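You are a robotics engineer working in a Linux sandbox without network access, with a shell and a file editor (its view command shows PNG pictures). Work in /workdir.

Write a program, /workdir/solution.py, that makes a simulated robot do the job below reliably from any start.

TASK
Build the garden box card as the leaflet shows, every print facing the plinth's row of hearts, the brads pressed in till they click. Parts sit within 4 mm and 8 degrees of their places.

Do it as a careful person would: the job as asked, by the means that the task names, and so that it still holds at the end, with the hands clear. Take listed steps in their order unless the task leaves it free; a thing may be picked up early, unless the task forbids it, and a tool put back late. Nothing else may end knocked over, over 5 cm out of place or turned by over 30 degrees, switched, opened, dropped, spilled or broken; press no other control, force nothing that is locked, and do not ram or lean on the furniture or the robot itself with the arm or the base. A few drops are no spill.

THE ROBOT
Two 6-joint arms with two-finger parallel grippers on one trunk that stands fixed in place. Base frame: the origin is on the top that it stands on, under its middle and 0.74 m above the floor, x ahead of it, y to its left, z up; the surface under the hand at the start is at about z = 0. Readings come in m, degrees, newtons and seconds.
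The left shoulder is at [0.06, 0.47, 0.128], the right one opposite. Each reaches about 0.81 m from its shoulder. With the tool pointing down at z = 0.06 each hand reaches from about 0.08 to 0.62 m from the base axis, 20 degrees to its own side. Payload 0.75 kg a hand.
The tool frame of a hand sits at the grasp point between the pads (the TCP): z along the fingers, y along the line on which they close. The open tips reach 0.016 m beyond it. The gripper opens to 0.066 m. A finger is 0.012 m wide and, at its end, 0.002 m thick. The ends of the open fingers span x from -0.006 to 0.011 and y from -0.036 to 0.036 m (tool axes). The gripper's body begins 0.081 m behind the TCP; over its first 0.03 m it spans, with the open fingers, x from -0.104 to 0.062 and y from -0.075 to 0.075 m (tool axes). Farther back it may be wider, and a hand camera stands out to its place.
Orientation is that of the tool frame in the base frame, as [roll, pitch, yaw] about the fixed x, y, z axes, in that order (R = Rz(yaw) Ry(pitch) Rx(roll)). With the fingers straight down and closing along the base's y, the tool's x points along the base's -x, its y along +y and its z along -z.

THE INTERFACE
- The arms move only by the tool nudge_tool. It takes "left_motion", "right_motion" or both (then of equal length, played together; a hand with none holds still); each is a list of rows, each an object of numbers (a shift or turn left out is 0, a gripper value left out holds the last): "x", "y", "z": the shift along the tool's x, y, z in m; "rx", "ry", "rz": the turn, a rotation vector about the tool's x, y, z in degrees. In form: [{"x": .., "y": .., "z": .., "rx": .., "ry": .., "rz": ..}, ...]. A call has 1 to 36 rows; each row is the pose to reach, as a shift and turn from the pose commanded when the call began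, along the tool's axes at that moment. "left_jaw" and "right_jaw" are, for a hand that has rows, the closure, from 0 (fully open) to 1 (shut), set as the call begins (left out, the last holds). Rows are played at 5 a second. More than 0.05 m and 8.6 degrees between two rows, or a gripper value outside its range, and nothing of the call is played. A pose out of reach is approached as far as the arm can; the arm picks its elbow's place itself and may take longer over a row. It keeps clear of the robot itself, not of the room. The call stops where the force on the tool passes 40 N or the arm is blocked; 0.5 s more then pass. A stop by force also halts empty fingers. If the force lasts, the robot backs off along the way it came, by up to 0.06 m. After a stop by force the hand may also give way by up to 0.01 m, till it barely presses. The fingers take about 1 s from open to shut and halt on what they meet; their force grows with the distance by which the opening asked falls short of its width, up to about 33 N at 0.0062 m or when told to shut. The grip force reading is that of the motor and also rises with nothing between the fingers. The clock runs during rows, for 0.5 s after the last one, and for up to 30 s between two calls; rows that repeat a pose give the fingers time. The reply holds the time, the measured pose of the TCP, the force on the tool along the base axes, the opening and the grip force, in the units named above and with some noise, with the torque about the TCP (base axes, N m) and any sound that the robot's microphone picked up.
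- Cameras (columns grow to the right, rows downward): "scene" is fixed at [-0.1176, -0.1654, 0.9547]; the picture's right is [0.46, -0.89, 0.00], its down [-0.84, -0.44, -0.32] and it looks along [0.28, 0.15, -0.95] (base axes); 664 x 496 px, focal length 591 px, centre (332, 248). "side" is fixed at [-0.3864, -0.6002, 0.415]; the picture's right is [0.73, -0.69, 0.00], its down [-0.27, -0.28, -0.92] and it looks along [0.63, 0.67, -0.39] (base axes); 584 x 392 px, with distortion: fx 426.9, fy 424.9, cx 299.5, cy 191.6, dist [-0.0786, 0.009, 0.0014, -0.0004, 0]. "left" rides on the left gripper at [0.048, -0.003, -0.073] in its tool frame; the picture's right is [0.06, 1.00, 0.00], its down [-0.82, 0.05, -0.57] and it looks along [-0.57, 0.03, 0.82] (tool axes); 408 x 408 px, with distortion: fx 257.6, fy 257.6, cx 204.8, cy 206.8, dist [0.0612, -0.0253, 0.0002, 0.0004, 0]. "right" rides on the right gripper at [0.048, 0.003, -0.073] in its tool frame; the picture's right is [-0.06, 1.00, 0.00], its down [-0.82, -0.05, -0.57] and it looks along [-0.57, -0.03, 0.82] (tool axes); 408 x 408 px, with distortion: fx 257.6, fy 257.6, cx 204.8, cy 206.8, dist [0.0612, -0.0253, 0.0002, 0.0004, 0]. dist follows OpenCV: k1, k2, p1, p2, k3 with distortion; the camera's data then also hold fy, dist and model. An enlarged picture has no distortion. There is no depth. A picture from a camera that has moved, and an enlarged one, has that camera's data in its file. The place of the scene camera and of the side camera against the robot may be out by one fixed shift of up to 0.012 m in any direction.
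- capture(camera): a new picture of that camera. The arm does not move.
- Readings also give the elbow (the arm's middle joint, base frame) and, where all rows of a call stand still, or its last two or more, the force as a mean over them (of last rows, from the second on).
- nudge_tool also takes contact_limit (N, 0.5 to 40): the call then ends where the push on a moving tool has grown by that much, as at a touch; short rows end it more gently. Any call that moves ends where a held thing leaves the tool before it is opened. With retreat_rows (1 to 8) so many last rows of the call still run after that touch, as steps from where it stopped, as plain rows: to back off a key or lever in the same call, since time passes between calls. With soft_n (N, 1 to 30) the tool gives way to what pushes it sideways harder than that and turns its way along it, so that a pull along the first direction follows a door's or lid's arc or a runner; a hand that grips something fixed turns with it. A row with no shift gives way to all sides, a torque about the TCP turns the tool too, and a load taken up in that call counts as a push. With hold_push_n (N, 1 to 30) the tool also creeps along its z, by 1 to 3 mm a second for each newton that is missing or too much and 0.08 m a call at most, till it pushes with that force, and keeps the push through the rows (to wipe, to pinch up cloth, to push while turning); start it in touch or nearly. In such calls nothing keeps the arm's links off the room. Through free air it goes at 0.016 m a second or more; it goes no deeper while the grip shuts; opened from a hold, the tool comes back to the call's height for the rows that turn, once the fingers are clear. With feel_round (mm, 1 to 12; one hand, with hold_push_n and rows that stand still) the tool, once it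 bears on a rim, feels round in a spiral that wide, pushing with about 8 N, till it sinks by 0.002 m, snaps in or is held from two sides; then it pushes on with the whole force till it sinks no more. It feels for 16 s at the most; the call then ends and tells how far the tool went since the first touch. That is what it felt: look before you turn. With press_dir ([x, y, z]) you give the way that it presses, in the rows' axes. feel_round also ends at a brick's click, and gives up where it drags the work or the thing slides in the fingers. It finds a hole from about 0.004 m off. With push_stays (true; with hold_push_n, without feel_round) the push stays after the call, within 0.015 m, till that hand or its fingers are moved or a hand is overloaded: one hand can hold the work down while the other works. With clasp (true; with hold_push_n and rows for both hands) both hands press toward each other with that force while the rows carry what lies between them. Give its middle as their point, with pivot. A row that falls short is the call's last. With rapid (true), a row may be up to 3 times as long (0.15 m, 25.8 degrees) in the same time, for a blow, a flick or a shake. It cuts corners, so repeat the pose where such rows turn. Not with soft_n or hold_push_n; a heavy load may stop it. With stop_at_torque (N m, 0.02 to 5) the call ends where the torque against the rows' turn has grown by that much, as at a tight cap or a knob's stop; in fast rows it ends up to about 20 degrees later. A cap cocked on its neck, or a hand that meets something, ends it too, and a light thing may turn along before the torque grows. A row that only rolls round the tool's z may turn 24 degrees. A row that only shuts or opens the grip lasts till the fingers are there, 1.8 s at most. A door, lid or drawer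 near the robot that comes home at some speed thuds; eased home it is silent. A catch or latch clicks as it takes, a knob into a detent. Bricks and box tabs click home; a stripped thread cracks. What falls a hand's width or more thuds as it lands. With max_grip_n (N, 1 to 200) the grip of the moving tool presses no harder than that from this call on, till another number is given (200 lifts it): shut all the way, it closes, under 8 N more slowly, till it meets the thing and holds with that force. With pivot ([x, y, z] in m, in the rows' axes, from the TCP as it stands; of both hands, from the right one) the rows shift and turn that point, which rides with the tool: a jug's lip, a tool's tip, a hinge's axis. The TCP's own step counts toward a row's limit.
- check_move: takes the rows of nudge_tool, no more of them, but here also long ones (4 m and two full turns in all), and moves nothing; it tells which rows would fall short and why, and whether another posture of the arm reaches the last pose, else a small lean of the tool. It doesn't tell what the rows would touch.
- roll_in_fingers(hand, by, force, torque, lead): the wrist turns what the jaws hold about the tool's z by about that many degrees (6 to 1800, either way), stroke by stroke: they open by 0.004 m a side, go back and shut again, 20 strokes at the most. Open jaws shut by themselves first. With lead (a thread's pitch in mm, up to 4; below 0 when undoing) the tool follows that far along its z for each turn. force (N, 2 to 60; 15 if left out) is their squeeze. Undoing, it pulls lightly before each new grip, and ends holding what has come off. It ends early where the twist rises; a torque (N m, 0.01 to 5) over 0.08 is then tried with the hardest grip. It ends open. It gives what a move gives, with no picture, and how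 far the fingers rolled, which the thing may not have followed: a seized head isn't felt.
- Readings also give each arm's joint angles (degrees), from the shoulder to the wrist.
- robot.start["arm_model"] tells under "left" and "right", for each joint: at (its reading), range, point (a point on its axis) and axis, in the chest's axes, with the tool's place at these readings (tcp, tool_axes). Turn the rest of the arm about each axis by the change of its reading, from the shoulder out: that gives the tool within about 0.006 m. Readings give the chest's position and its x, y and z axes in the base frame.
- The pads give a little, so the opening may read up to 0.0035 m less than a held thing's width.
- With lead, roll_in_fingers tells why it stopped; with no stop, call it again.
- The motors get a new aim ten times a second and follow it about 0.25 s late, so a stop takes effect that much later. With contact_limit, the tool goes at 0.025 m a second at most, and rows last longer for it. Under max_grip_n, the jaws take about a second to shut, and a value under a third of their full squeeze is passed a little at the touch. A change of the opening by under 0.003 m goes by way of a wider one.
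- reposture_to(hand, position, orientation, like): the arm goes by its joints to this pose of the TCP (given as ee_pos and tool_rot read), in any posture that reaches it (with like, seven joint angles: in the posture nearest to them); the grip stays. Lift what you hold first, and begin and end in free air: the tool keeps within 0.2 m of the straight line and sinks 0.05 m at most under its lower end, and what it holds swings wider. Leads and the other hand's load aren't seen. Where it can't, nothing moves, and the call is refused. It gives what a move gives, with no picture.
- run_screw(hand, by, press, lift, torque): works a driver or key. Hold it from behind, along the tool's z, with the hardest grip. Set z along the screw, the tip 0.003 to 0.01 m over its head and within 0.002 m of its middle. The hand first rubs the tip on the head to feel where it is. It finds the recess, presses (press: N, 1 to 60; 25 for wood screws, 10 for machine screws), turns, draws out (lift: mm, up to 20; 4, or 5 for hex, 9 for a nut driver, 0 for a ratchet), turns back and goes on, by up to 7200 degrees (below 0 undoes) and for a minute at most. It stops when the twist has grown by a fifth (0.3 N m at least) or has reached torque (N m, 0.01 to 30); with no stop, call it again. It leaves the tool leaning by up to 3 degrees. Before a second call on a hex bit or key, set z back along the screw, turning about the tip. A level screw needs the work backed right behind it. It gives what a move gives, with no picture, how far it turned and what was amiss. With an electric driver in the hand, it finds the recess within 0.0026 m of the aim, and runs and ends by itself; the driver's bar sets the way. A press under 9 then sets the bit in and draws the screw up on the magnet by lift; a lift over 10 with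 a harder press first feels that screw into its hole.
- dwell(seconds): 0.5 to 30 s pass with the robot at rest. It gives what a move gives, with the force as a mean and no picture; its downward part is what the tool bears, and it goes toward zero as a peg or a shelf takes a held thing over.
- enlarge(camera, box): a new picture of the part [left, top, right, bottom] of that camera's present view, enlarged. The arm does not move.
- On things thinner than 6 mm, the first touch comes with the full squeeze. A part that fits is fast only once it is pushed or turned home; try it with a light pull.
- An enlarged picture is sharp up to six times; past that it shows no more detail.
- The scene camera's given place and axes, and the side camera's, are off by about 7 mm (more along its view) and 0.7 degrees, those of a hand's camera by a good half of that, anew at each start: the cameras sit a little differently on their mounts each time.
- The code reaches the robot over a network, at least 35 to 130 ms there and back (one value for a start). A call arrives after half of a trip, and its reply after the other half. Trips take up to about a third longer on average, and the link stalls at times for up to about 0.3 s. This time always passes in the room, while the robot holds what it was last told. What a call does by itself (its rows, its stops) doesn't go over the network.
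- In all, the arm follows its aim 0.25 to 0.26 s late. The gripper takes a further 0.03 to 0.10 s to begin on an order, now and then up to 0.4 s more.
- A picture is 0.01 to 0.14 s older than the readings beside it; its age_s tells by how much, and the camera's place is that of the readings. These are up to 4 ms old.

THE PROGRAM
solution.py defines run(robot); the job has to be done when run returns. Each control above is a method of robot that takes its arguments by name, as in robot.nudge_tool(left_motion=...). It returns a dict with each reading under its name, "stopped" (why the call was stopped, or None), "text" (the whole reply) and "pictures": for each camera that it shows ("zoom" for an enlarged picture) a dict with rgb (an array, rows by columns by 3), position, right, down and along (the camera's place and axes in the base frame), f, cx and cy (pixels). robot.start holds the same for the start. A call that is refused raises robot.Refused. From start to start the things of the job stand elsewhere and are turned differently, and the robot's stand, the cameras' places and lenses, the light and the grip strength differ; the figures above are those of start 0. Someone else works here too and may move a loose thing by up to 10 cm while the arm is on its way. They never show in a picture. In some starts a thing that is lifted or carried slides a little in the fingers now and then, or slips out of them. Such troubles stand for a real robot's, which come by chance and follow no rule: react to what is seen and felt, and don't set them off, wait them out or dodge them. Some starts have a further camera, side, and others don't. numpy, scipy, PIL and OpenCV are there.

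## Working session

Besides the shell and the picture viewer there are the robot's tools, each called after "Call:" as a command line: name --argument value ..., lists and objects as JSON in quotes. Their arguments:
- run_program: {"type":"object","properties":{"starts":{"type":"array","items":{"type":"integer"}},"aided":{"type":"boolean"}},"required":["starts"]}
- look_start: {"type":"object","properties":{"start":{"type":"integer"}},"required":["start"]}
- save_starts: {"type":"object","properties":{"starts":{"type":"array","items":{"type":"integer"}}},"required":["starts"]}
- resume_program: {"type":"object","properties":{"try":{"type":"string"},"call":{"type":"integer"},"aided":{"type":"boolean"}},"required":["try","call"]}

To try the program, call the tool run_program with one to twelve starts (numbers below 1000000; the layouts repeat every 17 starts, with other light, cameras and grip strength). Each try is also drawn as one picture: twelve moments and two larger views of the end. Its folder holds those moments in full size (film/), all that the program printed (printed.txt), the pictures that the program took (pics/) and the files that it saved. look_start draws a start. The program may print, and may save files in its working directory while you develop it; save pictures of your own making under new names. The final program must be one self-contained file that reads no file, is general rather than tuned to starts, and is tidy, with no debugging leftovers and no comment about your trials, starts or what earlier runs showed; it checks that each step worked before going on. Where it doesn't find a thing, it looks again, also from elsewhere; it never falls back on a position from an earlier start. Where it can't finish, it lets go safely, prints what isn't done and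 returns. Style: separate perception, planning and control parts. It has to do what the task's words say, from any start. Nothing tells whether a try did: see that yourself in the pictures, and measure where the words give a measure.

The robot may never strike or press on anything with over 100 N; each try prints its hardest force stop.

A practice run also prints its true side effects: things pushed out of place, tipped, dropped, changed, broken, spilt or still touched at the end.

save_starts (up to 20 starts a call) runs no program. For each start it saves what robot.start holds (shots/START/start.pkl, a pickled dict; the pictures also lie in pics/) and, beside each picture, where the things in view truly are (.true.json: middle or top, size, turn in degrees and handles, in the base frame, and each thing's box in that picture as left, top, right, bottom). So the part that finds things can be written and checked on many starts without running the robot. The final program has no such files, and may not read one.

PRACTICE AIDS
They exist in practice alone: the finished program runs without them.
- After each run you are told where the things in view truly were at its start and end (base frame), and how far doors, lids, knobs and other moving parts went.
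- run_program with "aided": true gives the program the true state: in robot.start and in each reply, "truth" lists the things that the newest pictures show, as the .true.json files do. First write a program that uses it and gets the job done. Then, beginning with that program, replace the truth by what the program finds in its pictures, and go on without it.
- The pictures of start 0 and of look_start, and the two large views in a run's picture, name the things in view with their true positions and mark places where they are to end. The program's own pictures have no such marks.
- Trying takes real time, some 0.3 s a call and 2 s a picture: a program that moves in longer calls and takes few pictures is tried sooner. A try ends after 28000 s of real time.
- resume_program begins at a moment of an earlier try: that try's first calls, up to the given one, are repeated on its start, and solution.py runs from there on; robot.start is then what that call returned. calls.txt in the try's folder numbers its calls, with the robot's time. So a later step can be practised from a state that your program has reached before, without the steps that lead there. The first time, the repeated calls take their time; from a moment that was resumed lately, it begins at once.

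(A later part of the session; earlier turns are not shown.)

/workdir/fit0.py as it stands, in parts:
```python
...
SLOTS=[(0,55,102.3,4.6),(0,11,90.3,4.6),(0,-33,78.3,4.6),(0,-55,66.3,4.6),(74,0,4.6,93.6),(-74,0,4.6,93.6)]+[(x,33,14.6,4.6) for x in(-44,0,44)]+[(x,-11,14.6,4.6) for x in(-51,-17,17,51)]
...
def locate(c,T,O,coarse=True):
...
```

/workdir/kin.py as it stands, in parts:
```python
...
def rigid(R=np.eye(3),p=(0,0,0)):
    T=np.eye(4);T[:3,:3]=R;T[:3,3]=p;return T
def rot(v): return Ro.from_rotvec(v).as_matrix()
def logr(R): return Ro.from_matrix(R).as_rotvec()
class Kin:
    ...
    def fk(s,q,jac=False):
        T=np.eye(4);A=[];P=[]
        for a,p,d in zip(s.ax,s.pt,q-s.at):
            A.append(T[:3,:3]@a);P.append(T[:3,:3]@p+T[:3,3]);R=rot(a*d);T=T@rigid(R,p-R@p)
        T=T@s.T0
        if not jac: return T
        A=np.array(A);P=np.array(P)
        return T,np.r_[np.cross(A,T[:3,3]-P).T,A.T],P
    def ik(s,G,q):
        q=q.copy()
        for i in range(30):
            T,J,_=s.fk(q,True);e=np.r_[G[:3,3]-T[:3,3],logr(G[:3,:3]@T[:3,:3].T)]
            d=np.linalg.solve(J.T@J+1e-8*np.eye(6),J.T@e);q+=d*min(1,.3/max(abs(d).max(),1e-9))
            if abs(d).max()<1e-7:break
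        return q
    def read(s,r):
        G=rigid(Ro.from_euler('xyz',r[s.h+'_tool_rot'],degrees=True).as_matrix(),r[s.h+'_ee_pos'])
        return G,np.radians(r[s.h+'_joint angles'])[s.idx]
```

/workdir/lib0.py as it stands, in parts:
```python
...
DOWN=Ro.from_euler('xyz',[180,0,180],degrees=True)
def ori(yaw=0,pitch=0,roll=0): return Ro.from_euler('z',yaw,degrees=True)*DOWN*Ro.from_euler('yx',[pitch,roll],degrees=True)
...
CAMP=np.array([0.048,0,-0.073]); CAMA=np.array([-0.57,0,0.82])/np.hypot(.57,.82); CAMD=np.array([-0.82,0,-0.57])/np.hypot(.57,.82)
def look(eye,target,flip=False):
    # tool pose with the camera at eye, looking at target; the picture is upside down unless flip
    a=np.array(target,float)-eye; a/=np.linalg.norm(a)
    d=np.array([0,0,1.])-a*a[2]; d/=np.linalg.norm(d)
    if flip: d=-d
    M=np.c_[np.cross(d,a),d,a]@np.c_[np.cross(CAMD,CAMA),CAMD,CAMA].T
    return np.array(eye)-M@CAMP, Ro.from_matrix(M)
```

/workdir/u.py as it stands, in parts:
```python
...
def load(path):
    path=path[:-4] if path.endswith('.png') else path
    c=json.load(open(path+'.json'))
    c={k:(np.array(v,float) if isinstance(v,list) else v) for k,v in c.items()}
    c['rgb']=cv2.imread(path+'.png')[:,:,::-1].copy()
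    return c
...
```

View /workdir/v/racks.png

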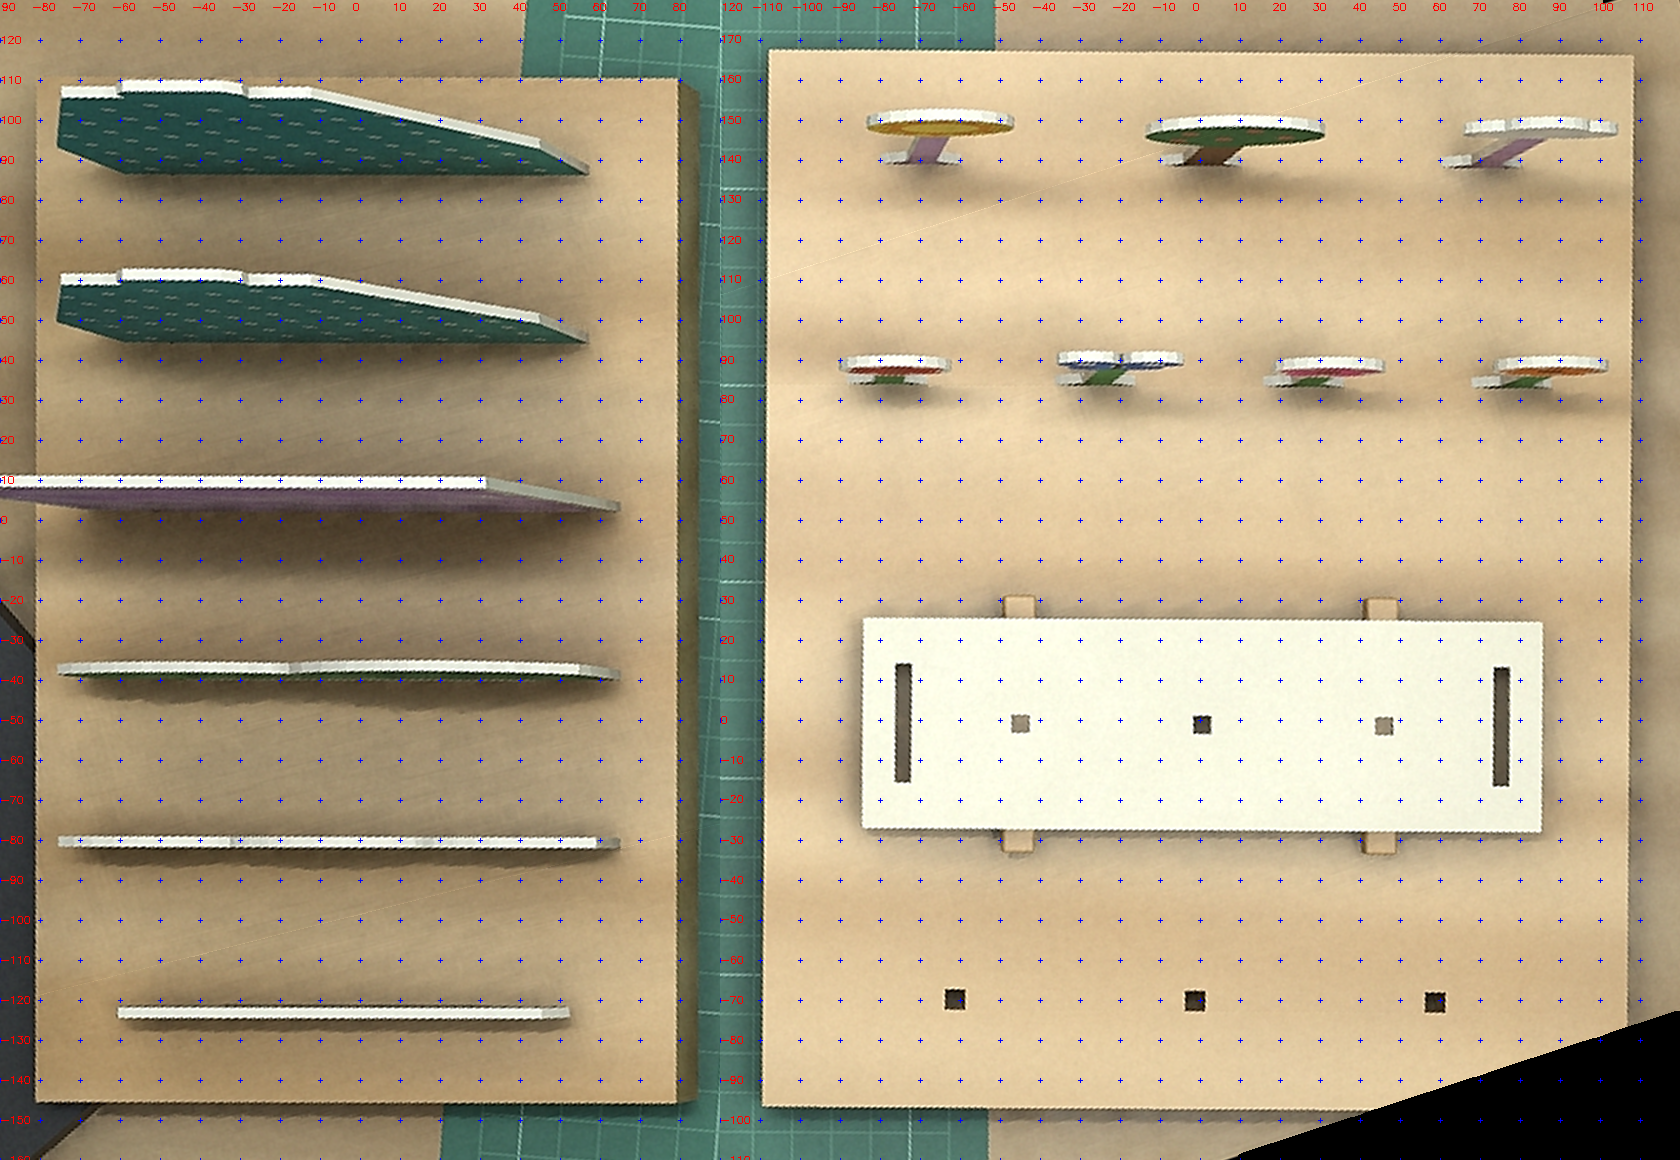

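View /workdir/v/roof.png

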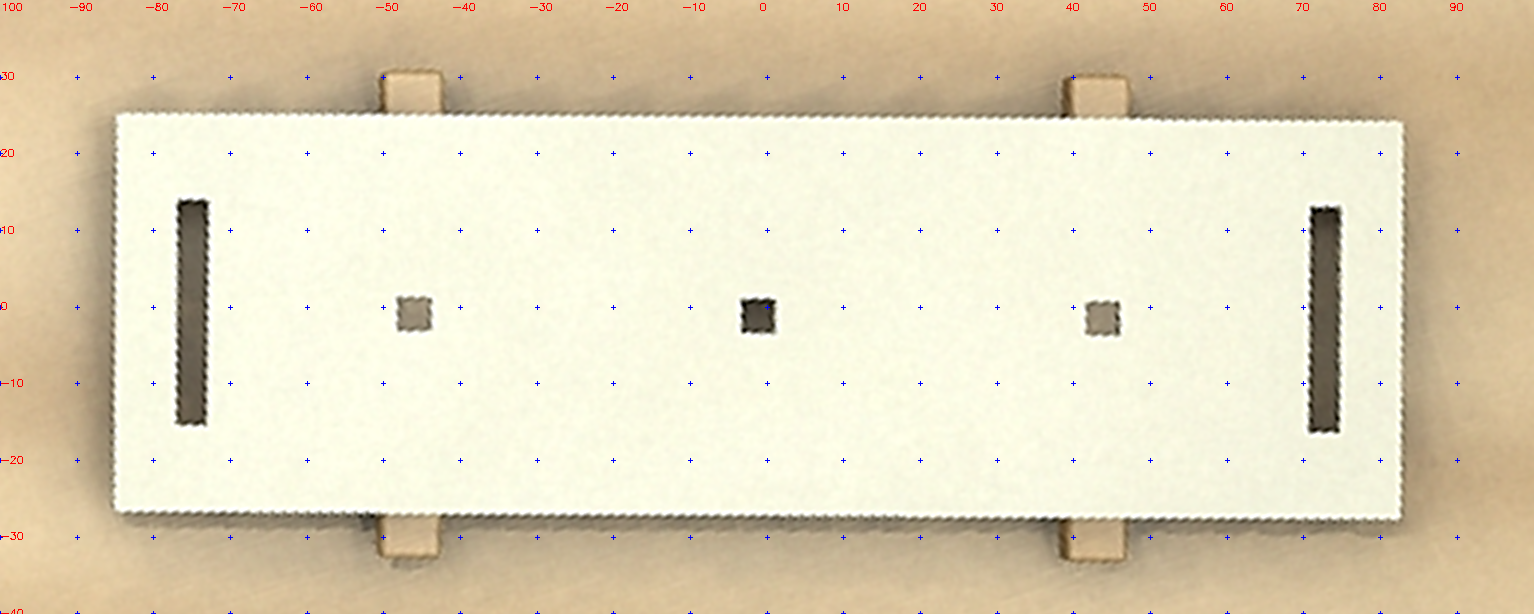

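```bash
cd /workdir; cat > arm1.py <<'E'
from scipy.optimize import least_squares
import pickle, cv2
inv=np.linalg.inv
def tf(p=(0,0,0),yaw=0): return rigid(rot(np.radians([0,0,yaw])),p)
def KT(c):
    K=np.array([[c['f'],0,c['cx']],[0,c.get('fy',c['f']),c['cy']],[0,0,1.]])
    return K,rigid(Ro.from_matrix(np.c_[c['right'],c['down'],c['along']]).as_matrix(),c['position'])
LOG=[]
class Hand:
    def __init__(s,robot,h):
        s.robot=robot;s.h=h;s.k=Kin(robot.start,h);s.dq=np.zeros(6);s.take(robot.start)
        s.X0=inv(s.k.read(robot.start)[0])@KT(robot.start['pictures'][h])[1];s.X=s.X0.copy()
        s.lag=np.radians([[-.2,-1.35,-1.1,-.15,-.2,-.15],[.2,0,.15,.15,.2,.15]]);s.C=None
    def take(s,r):
        G,q=s.k.read(r);s.q=s.k.ik(G,q);s.r=r
    def pose(s,q=None): return s.k.fk((s.q if q is None else q)+s.dq)
    def solve(s,G,q=None): return s.k.ik(G,(s.q if q is None else q)+s.dq)-s.dq
    def sync(s,G=None):
        q=s.q if G is None else s.solve(G);s.qc=q+s.lag.mean(0);s.C=s.k.fk(s.qc)
        s.take(s.robot.reposture_to(hand=s.h,position=s.C[:3,3].tolist(),orientation=Ro.from_matrix(s.C[:3,:3]).as_euler('xyz',degrees=True).tolist(),like=np.insert(np.degrees(q),2,0).tolist()))
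    def send(s,qs,jaw=None,**kw):
        for i in range(0,len(qs),36):
            rows=[]
            for q in qs[i:i+36]:
                G=s.k.fk(q);D=inv(s.C)@G;rows.append(dict(zip(['x','y','z','rx','ry','rz'],np.r_[D[:3,3],np.degrees(logr(D[:3,:3]))].tolist())))
            if jaw is not None: kw[s.h+'_jaw']=jaw
            s.take(s.robot.nudge_tool(**{s.h+'_motion':rows},**kw));s.C=G;s.qc=q
            if s.r['stopped']: print('STOP',s.r['text'])
            for l in s.r['text'].split('\n'):
                if 'sound' in l or 'heard' in l: print('   ',l)
    def line(s,Gs,step=.04,hold=1,learn=True,jaw=None):
        qs=[s.q];A=s.pose()
        for B in (Gs if isinstance(Gs,list) else [Gs]):
            qb=s.solve(B,qs[-1]);w=logr(A[:3,:3].T@B[:3,:3]);d=B[:3,3]-A[:3,3]
            n=int(max(1,np.ceil(np.linalg.norm(d)/step),np.ceil(np.degrees(np.linalg.norm(w))/6.5)))
            for k in range(n): qs.append(s.solve(rigid(A[:3,:3]@rot(w*(k+1)/n),A[:3,3]+d*(k+1)/n),qs[-1]))
            A=B
        qs=np.array(qs);v=np.diff(qs,axis=0);sg=np.clip(v/np.radians(.03),-1,1)
        cmd=list(qs[1:]+s.lag.mean(0)+sg*(s.lag[1]-s.lag[0])/2);q0=s.q
        s.send(cmd+[cmd[-1]]*hold,jaw)
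        if learn:
            for j in range(6):
                if abs(sg[-1,j])==1: d=int(sg[-1,j]>0);s.lag[d,j]+=.5*(cmd[-1][j]-s.q[j]-s.lag[d,j])
    def err(s,G,pts): return (s.pose()-G)[:3]@np.c_[pts,np.ones(len(pts))].T
    def settle(s,G,pts=((0,0,0),),tol=(.5e-3,.5e-3,.6e-3),tries=12):
        for i in range(tries):
            e=s.err(G,pts)
            if (abs(e).max(1)<tol).all(): break
            s.line(G,hold=0)
        print('  settle',s.h,i,np.round(s.err(G,pts).mean(1)*1e3,2),np.round(np.degrees(s.lag),2).tolist())
    def grip(s,gap,rows=4):
        s.send([s.q+s.lag.mean(0)]*rows,jaw=1-gap/.066)
    def pic(s,box,tag='',**kw):
        c=s.robot.enlarge(camera=s.h,box=box)['pictures']['zoom'];T=KT(c)[1];q=s.k.ik(T@inv(s.X0),s.q)
        c.update(tag=tag,hand=s.h,q=q,T=s.pose(q)@s.X,tool=s.pose(q),gap=s.r[s.h+'_finger_gap'],**kw);LOG.append(c);return c
    def calibrate(s,O):
        out=[];p=O[:3,3];sg=1 if s.h=='left' else -1
        for yaw,pitch,z in((0,0,.16),(-70,15,.14),(-140,-15,.17),(50,-20,.14)):
            R=ori(yaw*sg,pitch).as_matrix();G=rigid(R,p*[1,1,0]+R[:,2]*-z+[0,0,.018]-R[:,0]*.01)
            s.line([rigid(ori(-40*sg).as_matrix(),G[:3,3]+[0,0,.02]),G],jaw=1.)
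            c=s.pic([74,0,334,260],'cal');T,n,e=locate(c,c['T'],O);out.append((c['q'],T))
            def f(x):
                r=[]
                for q,T in out:
                    E=inv(T)@s.k.fk(q+x[:6])@s.X0@rigid(rot(x[9:]),x[6:9]);r+=list(E[:3,3]/.0003)+list(logr(E[:3,:3])/.0015)
                return np.r_[r,x[:6]/.04,x[6:9]/.003,x[9:]/.005]
            o=least_squares(f,np.zeros(12));x=o.x;s.dq=x[:6];s.X=s.X0@rigid(rot(x[9:]),x[6:9])
            print('cal',s.h,n,round(e,2),round(o.cost,1),np.degrees(x[:6]).round(2),(x[6:9]*1e3).round(1),np.degrees(x[9:]).round(2))
E
cat > body.py <<'E'
TOP={'sky panel':106,'tree cut-out':89,'cloud cut-out':91,'sun cut-out':99,'hill strip':40,'pink flower cut-out':58,'orange flower cut-out':64,'butterfly cut-out':65,'red flower cut-out':55,'meadow strip':31,'hello banner':20,'dotted side wall':118}
SEQ=[('sky panel',0,55,0),('tree cut-out',-44,33,0),('cloud cut-out',0,33,0),('sun cut-out',44,33,0),('hill strip',0,11,0),('pink flower cut-out',-51,-11,0),('orange flower cut-out',-17,-11,0),('butterfly cut-out',17,-11,0),('red flower cut-out',51,-11,0),('meadow strip',0,-33,0),('hello banner',0,-55,0),('dotted side wall',-74,0,90),('dotted side wall',74,0,90)]
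def up(G,z): return tf([0,0,z])@G
def run(robot):
    try: main(robot)
    finally: pickle.dump(dict(log=LOG,start={k:v for k,v in robot.start.items() if k!='pictures'},cal={h:(a.dq,a.X,a.X0) for h,a in H.items()}),open('log.pkl','wb'))
H={}
def main(robot):
    truth=list(robot.start['truth']);t=[t for t in truth if t['name']=='slotted plinth'][0];O=tf(np.array(t['centre'])*[1,1,0],t['yaw'])
    for h in('left','right'): H[h]=Hand(robot,h);H[h].sync()
    SG={'left':1,'right':-1}
    park={h:rigid(ori(-60*SG[h]).as_matrix(),[.24,.27*SG[h],.27]) for h in H}
    for h in H: H[h].line([up(H[h].pose(),.03),park[h]])
    for h in H: H[h].calibrate(O);H[h].line([up(H[h].pose(),.08),rigid(ori(-30*SG[h]).as_matrix(),[.24,.15*SG[h],.27]),park[h]])
    for name,x,y,yaw in SEQ:
        t=[t for t in truth if t['name']==name][0];truth.remove(t)
        h='left' if t['centre'][1]>0 else 'right';a=H[h];o=H['right' if h=='left' else 'left'];sg=SG[h]
        P=tf([t['centre'][0],t['centre'][1],.018],t['yaw']);S=O@tf([x/1e3,y/1e3,.018],yaw)
        side=-sg   # camera toward own shoulder
        g=rigid(np.diag([side,-side,-1.]),[0,0,TOP[name]/1e3+.016-.013])
        if 'wall' in name and abs(np.degrees(logr(S[:3,:3].T@P[:3,:3])[2]))>90: S=S@tf(yaw=180)
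        print('==',name,a.r['time_s'])
        G=P@g;a.line([rigid(G[:3,:3],[G[0,3],G[1,3],.27]),up(G,.035)],jaw=1-.014/.066);a.settle(up(G,.025),tol=(1e-3,)*3)
        a.pic([74,0,334,260],'pre '+name,part=P)
        a.line(G,step=.005);a.settle(G,tol=(.7e-3,)*3,tries=5);a.grip(0,6);print('  gap',a.r[h+'_finger_gap'],a.r[h+'_gripper_force'],(a.err(G,[(0,0,0)]).T*1e3).round(1))
        g=inv(P)@a.pose();g[1,3]=0;g[:3,:3]=np.diag([side,-side,-1.])
        a.pic([104,0,304,200],'grip '+name,part=P)
        a.line(up(a.pose(),.02),step=.004,learn=False);G=a.pose();G[2,3]=.27;a.line(G)
        W=tf([.22,.08*sg,.15],0 if h=='left' else 180)
        a.line(W@g);a.pic([104,0,304,200],'held '+name,part=a.pose()@inv(g))
        p,R=look(np.array([.2,-.16*sg,.28]),W[:3,3]+[0,0,TOP[name]/2e3]);o.line(rigid(R.as_matrix(),p),jaw=0.)
        c=o.pic([114,114,294,294],'show '+name,part=a.pose()@inv(g),holder=a.pose())
        o.line(park[o.h])
        G=up(S,.0135)@g;Gh=G.copy();Gh[2,3]=W[2,3]+g[2,3]
        mid=rigid(ori(-70*sg).as_matrix(),Gh[:3,3]);qa=a.solve(mid);qb=a.solve(Gh,qa)
        print('  j5',np.degrees([a.q[5],qa[5],qb[5]]).round())
        a.line([mid,Gh,up(G,.02)]);a.line(up(G,.004),step=.005)
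        c=a.pic([104,0,304,200],'near '+name,part=a.pose()@inv(g))
        pts=[(inv(g)@[d,0,-.012,1])[:3] for d in((-.04,.04) if h=='left' else(0,))]
        for dx,dy in((0,0),(0,1.5),(0,-1.5),(1.5,0),(-1.5,0),(0,3),(0,-3),(1.5,1.5),(-1.5,-1.5),(1.5,-1.5),(-1.5,1.5)):
            G=S@tf([dx/1e3,dy/1e3,.0135])@g;a.settle(G,pts)
            if dx==dy==0: a.pic([104,0,304,200],'hover '+name,part=a.pose()@inv(g))
            a.line(up(G,-.007),step=.0015,learn=False,hold=1);e=inv(S)@a.pose()@inv(g)
            print('  try',dx,dy,(e[:3,3]*1e3).round(1),np.degrees(logr(e[:3,:3])).round(1),a.r[h+'_force'])
            if e[2,3]<.009: break
            a.line(up(G,.002),step=.002,learn=False)
        G=S@tf([e[0,3],e[1,3],-.001])@g;a.line(G,step=.002,learn=False,hold=2);e=inv(S)@a.pose()@inv(g)
        print('  home',(e[:3,3]*1e3).round(1),np.degrees(logr(e[:3,:3])).round(1),a.r[h+'_force'])
        a.pic([104,0,304,200],'home '+name,part=a.pose()@inv(g))
        a.grip(.007,4);a.line(up(a.pose(),.02),step=.005);G=a.pose();G[2,3]=.22;a.line(G)
        c=a.pic([74,0,334,260],'after '+name)
        try:
            T,n,e=locate(c,c['T'],O,False);D=c['T']@inv(T)@O;print('  plinth',n,round(e,2),((D[:3,3]-O[:3,3])*1e3).round(1),np.degrees(logr(O[:3,:3].T@D[:3,:3])).round(1))
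            if e<.3 and n>60: O=tf(D[:3,3]*[1,1,0],np.degrees(np.arctan2(D[1,0],D[0,0])))
        except Exception as ex: print(ex)
        a.line([rigid(mid[:3,:3],[G[0,3],G[1,3],.25]),park[h]])
E
cat > mk1.sh <<'E'
(cat kin.py; sed -n '/^DOWN/,/^def ori/p' lib0.py; sed -n '/^CAMP/,$p' lib0.py; cat arm1.py; sed -n '/^SLOTS/,$p' fit0.py; cat body.py) > solution.py
E
sh mk1.sh; python3 -c "import solution"
```

```text
(no output)
```

Call:
run_program --starts '[2,6]' --aided true

```text
start 2: the program crashed; ended at 42 s after 16 calls; force stops 0; side effects: none; picture: runs/008_start2/film.png
truly, at the start (base frame, m): slotted plinth middle [0.202, 0.071, 0.009], turned -27.0 degrees; sky panel middle [0.169, 0.311, 0.065], turned -86.0 degrees; tree cut-out middle [0.254, -0.205, 0.057], turned -90.0 degrees; cloud cut-out middle [0.254, -0.275, 0.058], turned -90.0 degrees; sun cut-out middle [0.254, -0.135, 0.062], turned -90.0 degrees; hill strip middle [0.129, 0.308, 0.038], turned -86.0 degrees; pink flower cut-out middle [0.2, -0.231, 0.041], turned -90.0 degrees; orange flower cut-out middle [0.2, -0.283, 0.044], turned -90.0 degrees; butterfly cut-out middle [0.2, -0.179, 0.047], turned -90.0 degrees; red flower cut-out middle [0.2, -0.127, 0.039], turned -90.0 degrees; meadow strip middle [0.087, 0.305, 0.028], turned -86.0 degrees; hello banner middle [0.045, 0.302, 0.022], turned -86.0 degrees; dotted side wall middle [0.212, 0.314, 0.071], turned -86.0 degrees; dotted side wall middle [0.254, 0.317, 0.071], turned -86.0 degrees; roof strip middle [0.114, -0.205, 0.03], turned -90.0 degrees; pink brad middle [0.082, -0.068, 0.009], turned 167.0 degrees
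truly, at the end (base frame, m): slotted plinth middle [0.202, 0.071, 0.009], turned -27.0 degrees; sky panel middle [0.169, 0.311, 0.065], turned -86.0 degrees; tree cut-out middle [0.254, -0.205, 0.057], turned -90.0 degrees; cloud cut-out middle [0.254, -0.275, 0.058], turned -90.0 degrees; sun cut-out middle [0.254, -0.135, 0.062], turned -90.0 degrees; hill strip middle [0.129, 0.308, 0.038], turned -86.0 degrees; pink flower cut-out middle [0.2, -0.231, 0.041], turned -90.0 degrees; orange flower cut-out middle [0.2, -0.283, 0.044], turned -90.0 degrees; butterfly cut-out middle [0.2, -0.179, 0.047], turned -90.0 degrees; red flower cut-out middle [0.2, -0.127, 0.039], turned -90.0 degrees; meadow strip middle [0.087, 0.305, 0.028], turned -86.0 degrees; hello banner middle [0.045, 0.302, 0.022], turned -86.0 degrees; dotted side wall middle [0.212, 0.314, 0.071], turned -86.0 degrees; dotted side wall middle [0.254, 0.317, 0.071], turned -86.0 degrees; roof strip middle [0.114, -0.205, 0.03], turned -90.0 degrees; pink brad middle [0.082, -0.068, 0.009], turned 167.0 degrees
cal left 353 0.04 3.9 [ 2.27  0.65 -0.91 -5.37 -1.59  1.42] [-0.6 -0.7 -0.2] [-0.1   0.02 -0.01]
cal left 382 0.05 7.4 [ 2.6   0.74 -0.48 -5.5  -1.72  1.81] [-0.6  3.3 -1.2] [-0.08 -0.27 -0.22]
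cal left 421 0.06 15.3 [ 2.54  0.44  0.06 -5.43 -2.18  1.74] [-1.5  3.8 -1.3] [ 0.02 -0.11 -0.09]
cal left 448 0.06 22.9 [ 2.51  0.54 -0.06 -5.44 -2.06  1.73] [-1.8  3.6 -1.4] [-0.06 -0.1  -0.08]
cal right 379 0.06 0.6 [-0.24 -0.12 -0.29 -0.51  0.74 -1.79] [ 1.4  1.1 -0.3] [-0.01 -0.01 -0.06]
Traceback (most recent call last):
  File "solution.py", line 156, in run
    try: main(robot)
         ~~~~^^^^^^^
  File "solution.py", line 165, in main
    for h in H: H[h].calibrate(O);H[h].line([up(H[h].pose(),.08),rigid(ori(-30*SG[h]).as_matrix(),[.24,.15*SG[h],.27]),park[h]])
                ~~~~~~~~~~~~~~^^^
  File "solution.py", line 100, in calibrate
    s.line([rigid(ori(-40*sg).as_matrix(),G[:3,3]+[0,0,.02]),G],jaw=1.)
    ~~~~~~^^^^^^^^^^^^^^^^^^^^^^^^^^^^^^^^^^^^^^^^^^^^^^^^^^^^^^^^^^^^^
  File "solution.py", line 80, in line
    s.send(cmd+[cmd[-1]]*hold,jaw)
    ~~~~~~^^^^^^^^^^^^^^^^^^^^^^^^
  File "solution.py", line 67, in send
    s.take(s.robot.nudge_tool(**{s.h+'_motion':rows},**kw));s.C=G;s.qc=q
           ~~~~~~~~~~~~~~~~~~^^^^^^^^^^^^^^^^^^^^^^^^^^^^^
Refused: row 1 steps farther than a row can; nothing moved

start 6: the program crashed; ended at 36 s after 16 calls; force stops 1, the hardest at 40 N; side effects: none; picture: runs/008_start6/film.png
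truly, at the start (base frame, m): slotted plinth middle [0.169, 0.024, 0.009], turned -72.0 degrees; sky panel middle [0.17, 0.259, 0.065], turned -89.0 degrees; tree cut-out middle [0.25, -0.256, 0.057], turned -85.0 degrees; cloud cut-out middle [0.256, -0.326, 0.058], turned -85.0 degrees; sun cut-out middle [0.244, -0.186, 0.062], turned -85.0 degrees; hill strip middle [0.13, 0.258, 0.038], turned -89.0 degrees; pink flower cut-out middle [0.198, -0.286, 0.041], turned -85.0 degrees; orange flower cut-out middle [0.203, -0.338, 0.044], turned -85.0 degrees; butterfly cut-out middle [0.194, -0.234, 0.047], turned -85.0 degrees; red flower cut-out middle [0.19, -0.182, 0.039], turned -85.0 degrees; meadow strip middle [0.088, 0.257, 0.028], turned -89.0 degrees; hello banner middle [0.046, 0.257, 0.022], turned -89.0 degrees; dotted side wall middle [0.214, 0.259, 0.071], turned -89.0 degrees; dotted side wall middle [0.256, 0.26, 0.071], turned -89.0 degrees; roof strip middle [0.111, -0.267, 0.03], turned -85.0 degrees; pink brad middle [0.293, -0.293, 0.009], turned -11.0 degrees
truly, at the end (base frame, m): slotted plinth middle [0.169, 0.024, 0.009], turned -72.0 degrees; sky panel middle [0.17, 0.259, 0.065], turned -89.0 degrees; tree cut-out middle [0.25, -0.256, 0.057], turned -85.0 degrees; sun cut-out middle [0.244, -0.186, 0.062], turned -85.0 degrees; hill strip middle [0.13, 0.258, 0.038], turned -89.0 degrees; pink flower cut-out middle [0.198, -0.286, 0.041], turned -85.0 degrees; orange flower cut-out middle [0.203, -0.338, 0.044], turned -85.0 degrees; butterfly cut-out middle [0.194, -0.234, 0.047], turned -85.0 degrees; red flower cut-out middle [0.19, -0.182, 0.039], turned -85.0 degrees; meadow strip middle [0.088, 0.257, 0.028], turned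 -89.0 degrees; hello banner middle [0.046, 0.257, 0.022], turned -89.0 degrees; dotted side wall middle [0.214, 0.259, 0.071], turned -89.0 degrees; dotted side wall middle [0.256, 0.26, 0.071], turned -89.0 degrees; roof strip middle [0.111, -0.267, 0.03], turned -85.0 degrees; pink brad middle [0.293, -0.293, 0.009], turned -11.0 degrees; pink brad middle [0.314, -0.209, 0.009], turned -118.0 degrees
9 0.05 30.1 [ 2.17  1.33 -0.94 -5.43 -0.61 -2.86] [-3.6  2.2 -3.4] [0.1  0.07 0.14]
cal left 440 0.05 49.0 [ 2.1   1.45 -1.12 -5.41 -0.5  -2.9 ] [-4.3  2.  -3.7] [0.04 0.1  0.16]
STOP time_s: 34.3
left_ee_pos: [0.1429, -0.0023, 0.2235]
left_tool_rot: [176.6, 17.5, -128.6]
left_force: [0.7, -8.7, 2.3]
left_ft_torque: [0.11, -0.03, 0.04]
left_finger_gap: 0.0
left_gripper_force: 0.1
left_joint angles: [84.1, 43.5, 0.0, 25.3, -12.0, 125.6, 130.1]
left_elbow: [0.086, 0.222, 0.3052]
right_ee_pos: [0.2172, -0.1349, 0.2349]
right_tool_rot: [-179.7, -0.3, -129.6]
right_force: [0.3, 3.6, 2.0]
right_ft_torque: [-0.02, 0.0, 0.01]
right_finger_gap: 0.0
right_gripper_force: 19.1
right_joint angles: [65.0, 2.3, 0.0, 85.9, -0.2, 92.3, 14.6]
right_elbow: [0.09, -0.405, 0.425]
right joints allow a turn about the tool's z of: [160.0, -50.0]
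chest position: [-0.0001, -0.0001, 0.1279]
chest axes: [[1.0, 0.0001, 0.0], [-0.0001, 1.0, 0.0], [0.0, 0.0, 1.0]]
stops so far: 1, the hardest at 40 N
stopped in row 6 (left hand): the force on the tool passed its limit at 40 N (the readings are from after the stop); the commanded pose is now the measured one
cal right 204 0.05 0.9 [-1.57  0.43 -0.05 -0.62  2.48  0.24] [-0.2  0.8 -0.5] [ 0.04 -0.02 -0.  ]
Traceback (most recent call last):
  File "solution.py", line 156, in run
    try: main(robot)
         ~~~~^^^^^^^
  File "solution.py", line 165, in main
    for h in H: H[h].calibrate(O);H[h].line([up(H[h].pose(),.08),rigid(ori(-30*SG[h]).as_matrix(),[.24,.15*SG[h],.27]),park[h]])
                ~~~~~~~~~~~~~~^^^
  File "solution.py", line 100, in calibrate
    s.line([rigid(ori(-40*sg).as_matrix(),G[:3,3]+[0,0,.02]),G],jaw=1.)
    ~~~~~~^^^^^^^^^^^^^^^^^^^^^^^^^^^^^^^^^^^^^^^^^^^^^^^^^^^^^^^^^^^^^
  File "solution.py", line 80, in line
    s.send(cmd+[cmd[-1]]*hold,jaw)
    ~~~~~~^^^^^^^^^^^^^^^^^^^^^^^^
  File "solution.py", line 67, in send
    s.take(s.robot.nudge_tool(**{s.h+'_motion':rows},**kw));s.C=G;s.qc=q
           ~~~~~~~~~~~~~~~~~~^^^^^^^^^^^^^^^^^^^^^^^^^^^^^
Refused: row 1 steps farther than a row can; nothing moved
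```

```bash
cd /workdir; ls runs
```

```text
002_start2
003_start2
004_start2
005_start2
006_start11
006_start2
006_start5
007_start2
007_start5
008_start2
008_start6
```

```bash
cd /workdir; cat > kin.py <<'E'
import numpy as np, cv2
from scipy.spatial.transform import Rotation as Ro
def rigid(R=np.eye(3),p=(0,0,0)):
    T=np.eye(4);T[:3,:3]=R;T[:3,3]=p;return T
def rot(v): return cv2.Rodrigues(np.asarray(v,float))[0]
def logr(R): return Ro.from_matrix(R).as_rotvec()
def angle_about(axis,a,b):
    return np.arctan2(axis@np.cross(a,b),a@b-(a@axis)*(b@axis))
class Unreachable(Exception): pass
class Kin:
    def __init__(s,start,h):
        m=start['arm_model'][h];s.h=h;s.idx=[0,1,3,4,5,6]
        s.at=np.radians(m['at'])[s.idx];s.pt=np.array(m['point'])[s.idx]+[0,0,0.128]
        s.ax=np.array(m['axis'])[s.idx];s.ax/=np.linalg.norm(s.ax,axis=1)[:,None]
        s.T0=rigid(Ro.from_matrix(np.array(m['tool_axes']).T).as_matrix(),np.array(m['tcp'])+[0,0,0.128])
        s.lim=np.radians(m['range'])[s.idx]
    def fk(s,q,jac=False):
        T=np.eye(4);A=[];P=[]
        for a,p,d in zip(s.ax,s.pt,q-s.at):
            A.append(T[:3,:3]@a);P.append(T[:3,:3]@p+T[:3,3]);R=rot(a*d);T=T@rigid(R,p-R@p)
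        T=T@s.T0
        if not jac: return T
        A=np.array(A);P=np.array(P)
        return T,np.r_[np.cross(A,T[:3,3]-P).T,A.T],P
    def ik(s,G,near):
        ax=s.ax;S,E,W=s.pt[1],s.pt[2],s.pt[4];M=G@np.linalg.inv(s.T0);w=M[:3,:3]@W+M[:3,3]-S
        u,v=E-S,W-E;c=(w@w-u@u-v@v)/2/np.linalg.norm(u)/np.linalg.norm(v)
        if abs(c)>.995: raise Unreachable('stretch')
        d=np.zeros(6);d[2]=np.arccos(c)-angle_about(ax[2],u,v)
        reach=u+rot(ax[2]*d[2])@v;d[0]=angle_about(ax[0],W-S,w);R=rot(ax[0]*d[0]);d[1]=angle_about(ax[1],reach,R.T@w)
        R=(R@rot(ax[1]*(d[1]+d[2]))).T@M[:3,:3];z=R@ax[5];best=None
        for sg in(1,-1):
            d[4]=sg*np.arccos(np.clip(ax[3]@z,-1,1))-angle_about(ax[4],ax[3],ax[5])
            d[3]=angle_about(ax[3],rot(ax[4]*d[4])@ax[5],z)
            d[5]=angle_about(ax[5],ax[4],(rot(ax[3]*d[3])@rot(ax[4]*d[4])).T@R@ax[4])
            q=(s.at+d+np.pi)%(2*np.pi)-np.pi
            if best is None or abs(q[3]-near[3])<abs(best[3]-near[3]): best=q
        q=best
        for i in range(2):
            T,J,_=s.fk(q,True);q=q+np.linalg.solve(J.T@J+1e-6*np.eye(6),J.T@np.r_[G[:3,3]-T[:3,3],logr(G[:3,:3]@T[:3,:3].T)])
        return q
    def read(s,r):
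        G=rigid(Ro.from_euler('xyz',r[s.h+'_tool_rot'],degrees=True).as_matrix(),r[s.h+'_ee_pos'])
        return G,np.radians(r[s.h+'_joint angles'])[s.idx]
E
python3 - <<'E'
from kin import *;import pickle,time
st=pickle.load(open('shots/3/start.pkl','rb'));rng=np.random.default_rng(0)
for h in('left','right'):
    k=Kin(st,h);e=[];t=time.time()
    for i in range(300):
        q=np.radians(rng.uniform([-20,-20,20,-80,-60,-170],[120,60,130,80,120,170]))
        e.append(abs(k.ik(k.fk(q),q)-q).max())
    print(np.percentile(e,[50,90,99,100]),(time.time()-t)/300)
E
python3 - <<'E'
import re
s=open('/workdir/arm1.py').read()
s=s.replace("np.linalg.norm(d)/step),np.ceil(np.degrees(np.linalg.norm(w))/6.5)","np.linalg.norm(d)/min(step,.03)),np.ceil(np.degrees(np.linalg.norm(w))/5.5)")
s=s.replace("    def solve(s,G,q=None): return s.k.ik(G,(s.q if q is None else q)+s.dq)-s.dq",
"""    def solve(s,G,q=None):
        q=s.k.ik(G,(s.q if q is None else q)+s.dq)-s.dq
        if (q<s.k.lim[:,0]+.07).any() or (q>s.k.lim[:,1]-.07).any(): raise Unreachable(str(np.degrees(q).round()))
        return q""")
s=s.replace("if s.r['stopped']: print('STOP',s.r['text'])","if s.r['stopped']: print('STOP',s.r['text'][-300:]);s.C=s.k.fk(s.q);break")
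s=s.replace("((0,0,.16),(-70,15,.14),(-140,-15,.17),(50,-20,.14))","((0,0,.13),(-70,-25,.13),(-140,0,.13))")
s=s.replace("s.line([rigid(ori(-40*sg).as_matrix(),G[:3,3]+[0,0,.02]),G],jaw=1.)","s.line([rigid(ori(-60*sg,-15).as_matrix(),G[:3,3]+[0,.02*sg,.02]),G],jaw=1.)")
open('/workdir/arm1.py','w').write(s)
E
cat > body.py <<'E'
# name: top of the grip above the shoulder line, grip x, tilt
GR={'sky panel':(106,-30,15),'tree cut-out':(89,0,20),'cloud cut-out':(91,0,20),'sun cut-out':(99,0,20),'hill strip':(46,-42,30),'pink flower cut-out':(58,0,20),'orange flower cut-out':(64,0,20),'butterfly cut-out':(66,0,20),'red flower cut-out':(55,0,20),'meadow strip':(31,-44,20),'hello banner':(21,-25,15),'dotted side wall':(116,0,0)}
SEQ=[('sky panel',0,55,0),('tree cut-out',-44,33,0),('cloud cut-out',0,33,0),('sun cut-out',44,33,0),('hill strip',0,11,0),('pink flower cut-out',-51,-11,0),('orange flower cut-out',-17,-11,0),('butterfly cut-out',17,-11,0),('red flower cut-out',51,-11,0),('meadow strip',0,-33,0),('hello banner',0,-55,0),('dotted side wall',-74,0,90),('dotted side wall',74,0,90)]
def up(G,z): return tf([0,0,z])@G
def run(robot):
    try: main(robot)
    finally: pickle.dump(dict(log=LOG,start={k:v for k,v in robot.start.items() if k!='pictures'},cal={h:(a.dq,a.X,a.X0) for h,a in H.items()}),open('log.pkl','wb'))
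H={}
def refit(a,O,tag,coarse=False):
    c=a.pic([74,0,334,260],tag)
    try:
        T,n,e=locate(c,c['T'],O,coarse);D=c['T']@inv(T)@O;print('  plinth',n,round(e,2),((D[:3,3]-O[:3,3])*1e3).round(1),np.degrees(logr(O[:3,:3].T@D[:3,:3])).round(1))
        if e<.3 and n>60: O=tf(D[:3,3]*[1,1,0],np.degrees(np.arctan2(D[1,0],D[0,0])))
    except Exception as ex: print(ex)
    return O
def main(robot):
    truth=list(robot.start['truth']);t=[t for t in truth if t['name']=='slotted plinth'][0];O=tf(np.array(t['centre'])*[1,1,0],t['yaw'])
    for h in('left','right'): H[h]=Hand(robot,h);H[h].sync()
    SG={'left':1,'right':-1}
    park={h:rigid(ori(-70*SG[h],-15).as_matrix(),[.22,.25*SG[h],.27]) for h in H}
    for h in H: H[h].line([up(H[h].pose(),.02),park[h]])
    for h in ('right','left'):
        H[h].calibrate(O)
        if h=='right': H[h].line([rigid(ori(70,-15).as_matrix(),[.2,-.05,.2]),park[h]])
    a=H['left'];N=tf([.185,.035,0],-90);turn=(-90-t['yaw']+180)%360-180
    side=min((1,-1),key=lambda s:abs(np.degrees(a.k.ik(O@rigid(np.diag([s,-s,-1.]),[0,0,.05]),a.q)[5])+turn/2))
    g=rigid(np.diag([side,-side,-1.]),[0,-.011,.018+.016])
    a.line([rigid(ori(-70).as_matrix(),O[:3,3]+[0,0,.1]),up(O@g,.03)],jaw=1-.0425/.066);a.line(up(O@g,.004),step=.005);a.settle(up(O@g,.002))
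    a.pic([74,0,334,260],'plinth above')
    a.line(up(O@g,-.004),step=.0015,learn=False);print('down',(a.err(O@g,[(0,0,0)]).T*1e3).round(1),a.r['left_force'])
    a.send([a.qc]*6,jaw=1.);print('gap',a.r['left_finger_gap'],(a.err(O@g,[(0,0,0)]).T*1e3).round(1));a.pic([74,0,334,260],'plinth grip')
    g=inv(O)@a.pose()
    a.line([tf(O[:3,3]+(N[:3,3]-O[:3,3])*f,t['yaw']+turn*f)@g for f in(.34,.67,1)],step=.005,learn=False,hold=2);print('moved',a.r['left_finger_gap'],a.r['left_force'],(a.err(N@g,[(0,0,0)]).T*1e3).round(1))
    O=a.pose()@inv(g);O=tf(O[:3,3]*[1,1,0],np.degrees(np.arctan2(O[1,0],O[0,0])))
    a.grip(.043);a.line(up(a.pose(),.01),step=.004);a.line([rigid(ori(-70).as_matrix(),O[:3,3]+[0,0,.1]),rigid(ori(-80,-15).as_matrix(),O[:3,3]+[0,.03,.14])],jaw=1.)
    O=refit(a,O,'plinth moved',True);a.line(park['left'])
    for name,x,y,yaw in SEQ:
        t=[t for t in truth if t['name']==name][0];truth.remove(t)
        h='left' if t['centre'][1]>0 else 'right';a=H[h];o=H['right' if h=='left' else 'left'];sg=SG[h]
        P=tf([t['centre'][0],t['centre'][1],.018],t['yaw']);S=O@tf([x/1e3,y/1e3,.018],yaw)
        side=-sg;top,gx,tilt=GR[name]
        g0=g=rigid(np.diag([side,-side,-1.]),[gx/1e3,0,top/1e3-.013])@rigid(rot([0,-np.radians(tilt),0]))@tf([0,0,-.016])
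        print('==',name,a.r['time_s'])
        G=P@g;a.line([rigid(G[:3,:3],[G[0,3],G[1,3],.25]),up(G,.035)],jaw=1-.014/.066);a.settle(up(G,.025),tol=(1e-3,)*3)
        a.pic([74,0,334,260],'pre '+name,part=P)
        a.line(G,step=.005);a.settle(G,tol=(.7e-3,)*3,tries=5);a.grip(0,6);print('  gap',a.r[h+'_finger_gap'],a.r[h+'_gripper_force'],(a.err(G,[(0,0,0)]).T*1e3).round(1))
        g=g0.copy();g[[0,2],3]=(inv(P)@a.pose())[[0,2],3]
        a.pic([104,0,304,200],'grip '+name,part=P)
        a.line(up(a.pose(),.02),step=.004,learn=False);a.line(up(G,.13))
        W=tf([.2,.09*sg,.15],-60 if h=='left' else -120)
        a.line(W@g);a.pic([104,0,304,200],'held '+name,part=a.pose()@inv(g))
        W=tf([.2,.09*sg,.15],-20 if h=='left' else -160);a.line(W@g)
        p,R=look(np.array([.16,-.15*sg,.26]),W[:3,3]+[0,0,top/2e3]);o.line(rigid(R.as_matrix(),p),jaw=0.)
        c=o.pic([114,114,294,294],'show '+name,part=a.pose()@inv(g),holder=a.pose())
        o.line(park[o.h])
        G=up(S,.0135)@g
        a.line([up(G,.115 if 'wall' not in name else .03) if 'wall' not in name or x<0 else up(G,.03)@np.eye(4),up(G,.02)] if 'wall' not in name else [tf([.2,.12,.15],yaw-90)@g,tf([S[0,3]-.0,S[1,3]+(.0 if x<0 else .03),.14 if x<0 else .13],yaw-90)@g if x<0 else up(G,.04),up(G,.02)])
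        a.line(up(G,.004),step=.005)
        pts=[(inv(g)@[d,0,-.012,1])[:3] for d in((-.04,.04) if h=='left' else(0,))]
        for dx,dy in((0,0),(0,1.5),(0,-1.5),(1.5,0),(-1.5,0),(0,3),(0,-3),(1.5,1.5),(-1.5,-1.5),(1.5,-1.5),(-1.5,1.5)):
            G=S@tf([dx/1e3,dy/1e3,.0135])@g;a.settle(G,pts)
            if dx==dy==0:
                a.pic([104,0,304,200],'hover '+name,part=a.pose()@inv(g),slot=S)
                p,R=look(np.array([.09,-.17*sg+.03,.19]),S[:3,3]+[0,0,.01]);o.line(rigid(R.as_matrix(),p),jaw=0.)
                o.pic([124,124,284,284],'watch '+name,part=a.pose()@inv(g),holder=a.pose(),slot=S);o.line(park[o.h]);a.settle(G,pts)
            a.line(up(G,-.007),step=.0015,learn=False,hold=1);e=inv(S)@a.pose()@inv(g)
            print('  try',dx,dy,(e[:3,3]*1e3).round(1),np.degrees(logr(e[:3,:3])).round(1),a.r[h+'_force'])
            if e[2,3]<.009: break
            a.line(up(G,.002),step=.002,learn=False)
        G=S@tf([e[0,3],e[1,3],-.001])@g;a.line(G,step=.002,learn=False,hold=2);e=inv(S)@a.pose()@inv(g)
        print('  home',(e[:3,3]*1e3).round(1),np.degrees(logr(e[:3,:3])).round(1),a.r[h+'_force'])
        a.pic([104,0,304,200],'home '+name,part=a.pose()@inv(g))
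        a.grip(.008,4);a.line(a.pose()@tf([0,0,-.02]),step=.005);G=a.pose();G[2,3]=.165;a.line(G)
        O=refit(a,O,'after '+name)
        a.line([tf([0,.03*sg,.03])@G,park[h]])
E
sed -i "s/('dotted side wall',-74,0,90),('dotted side wall',74,0,90)\]/('dotted side wall',-74,0,90)]/" body.py
sh mk1.sh; python3 -c "import solution"
```

```text
[1.31286371e-11 1.10186646e-08 3.04147159e-04 3.14699692e+00] 0.0014505195617675781
[4.39054348e-12 1.80466200e-09 5.88884622e-05 3.12908112e+00] 0.0013990465799967448
```

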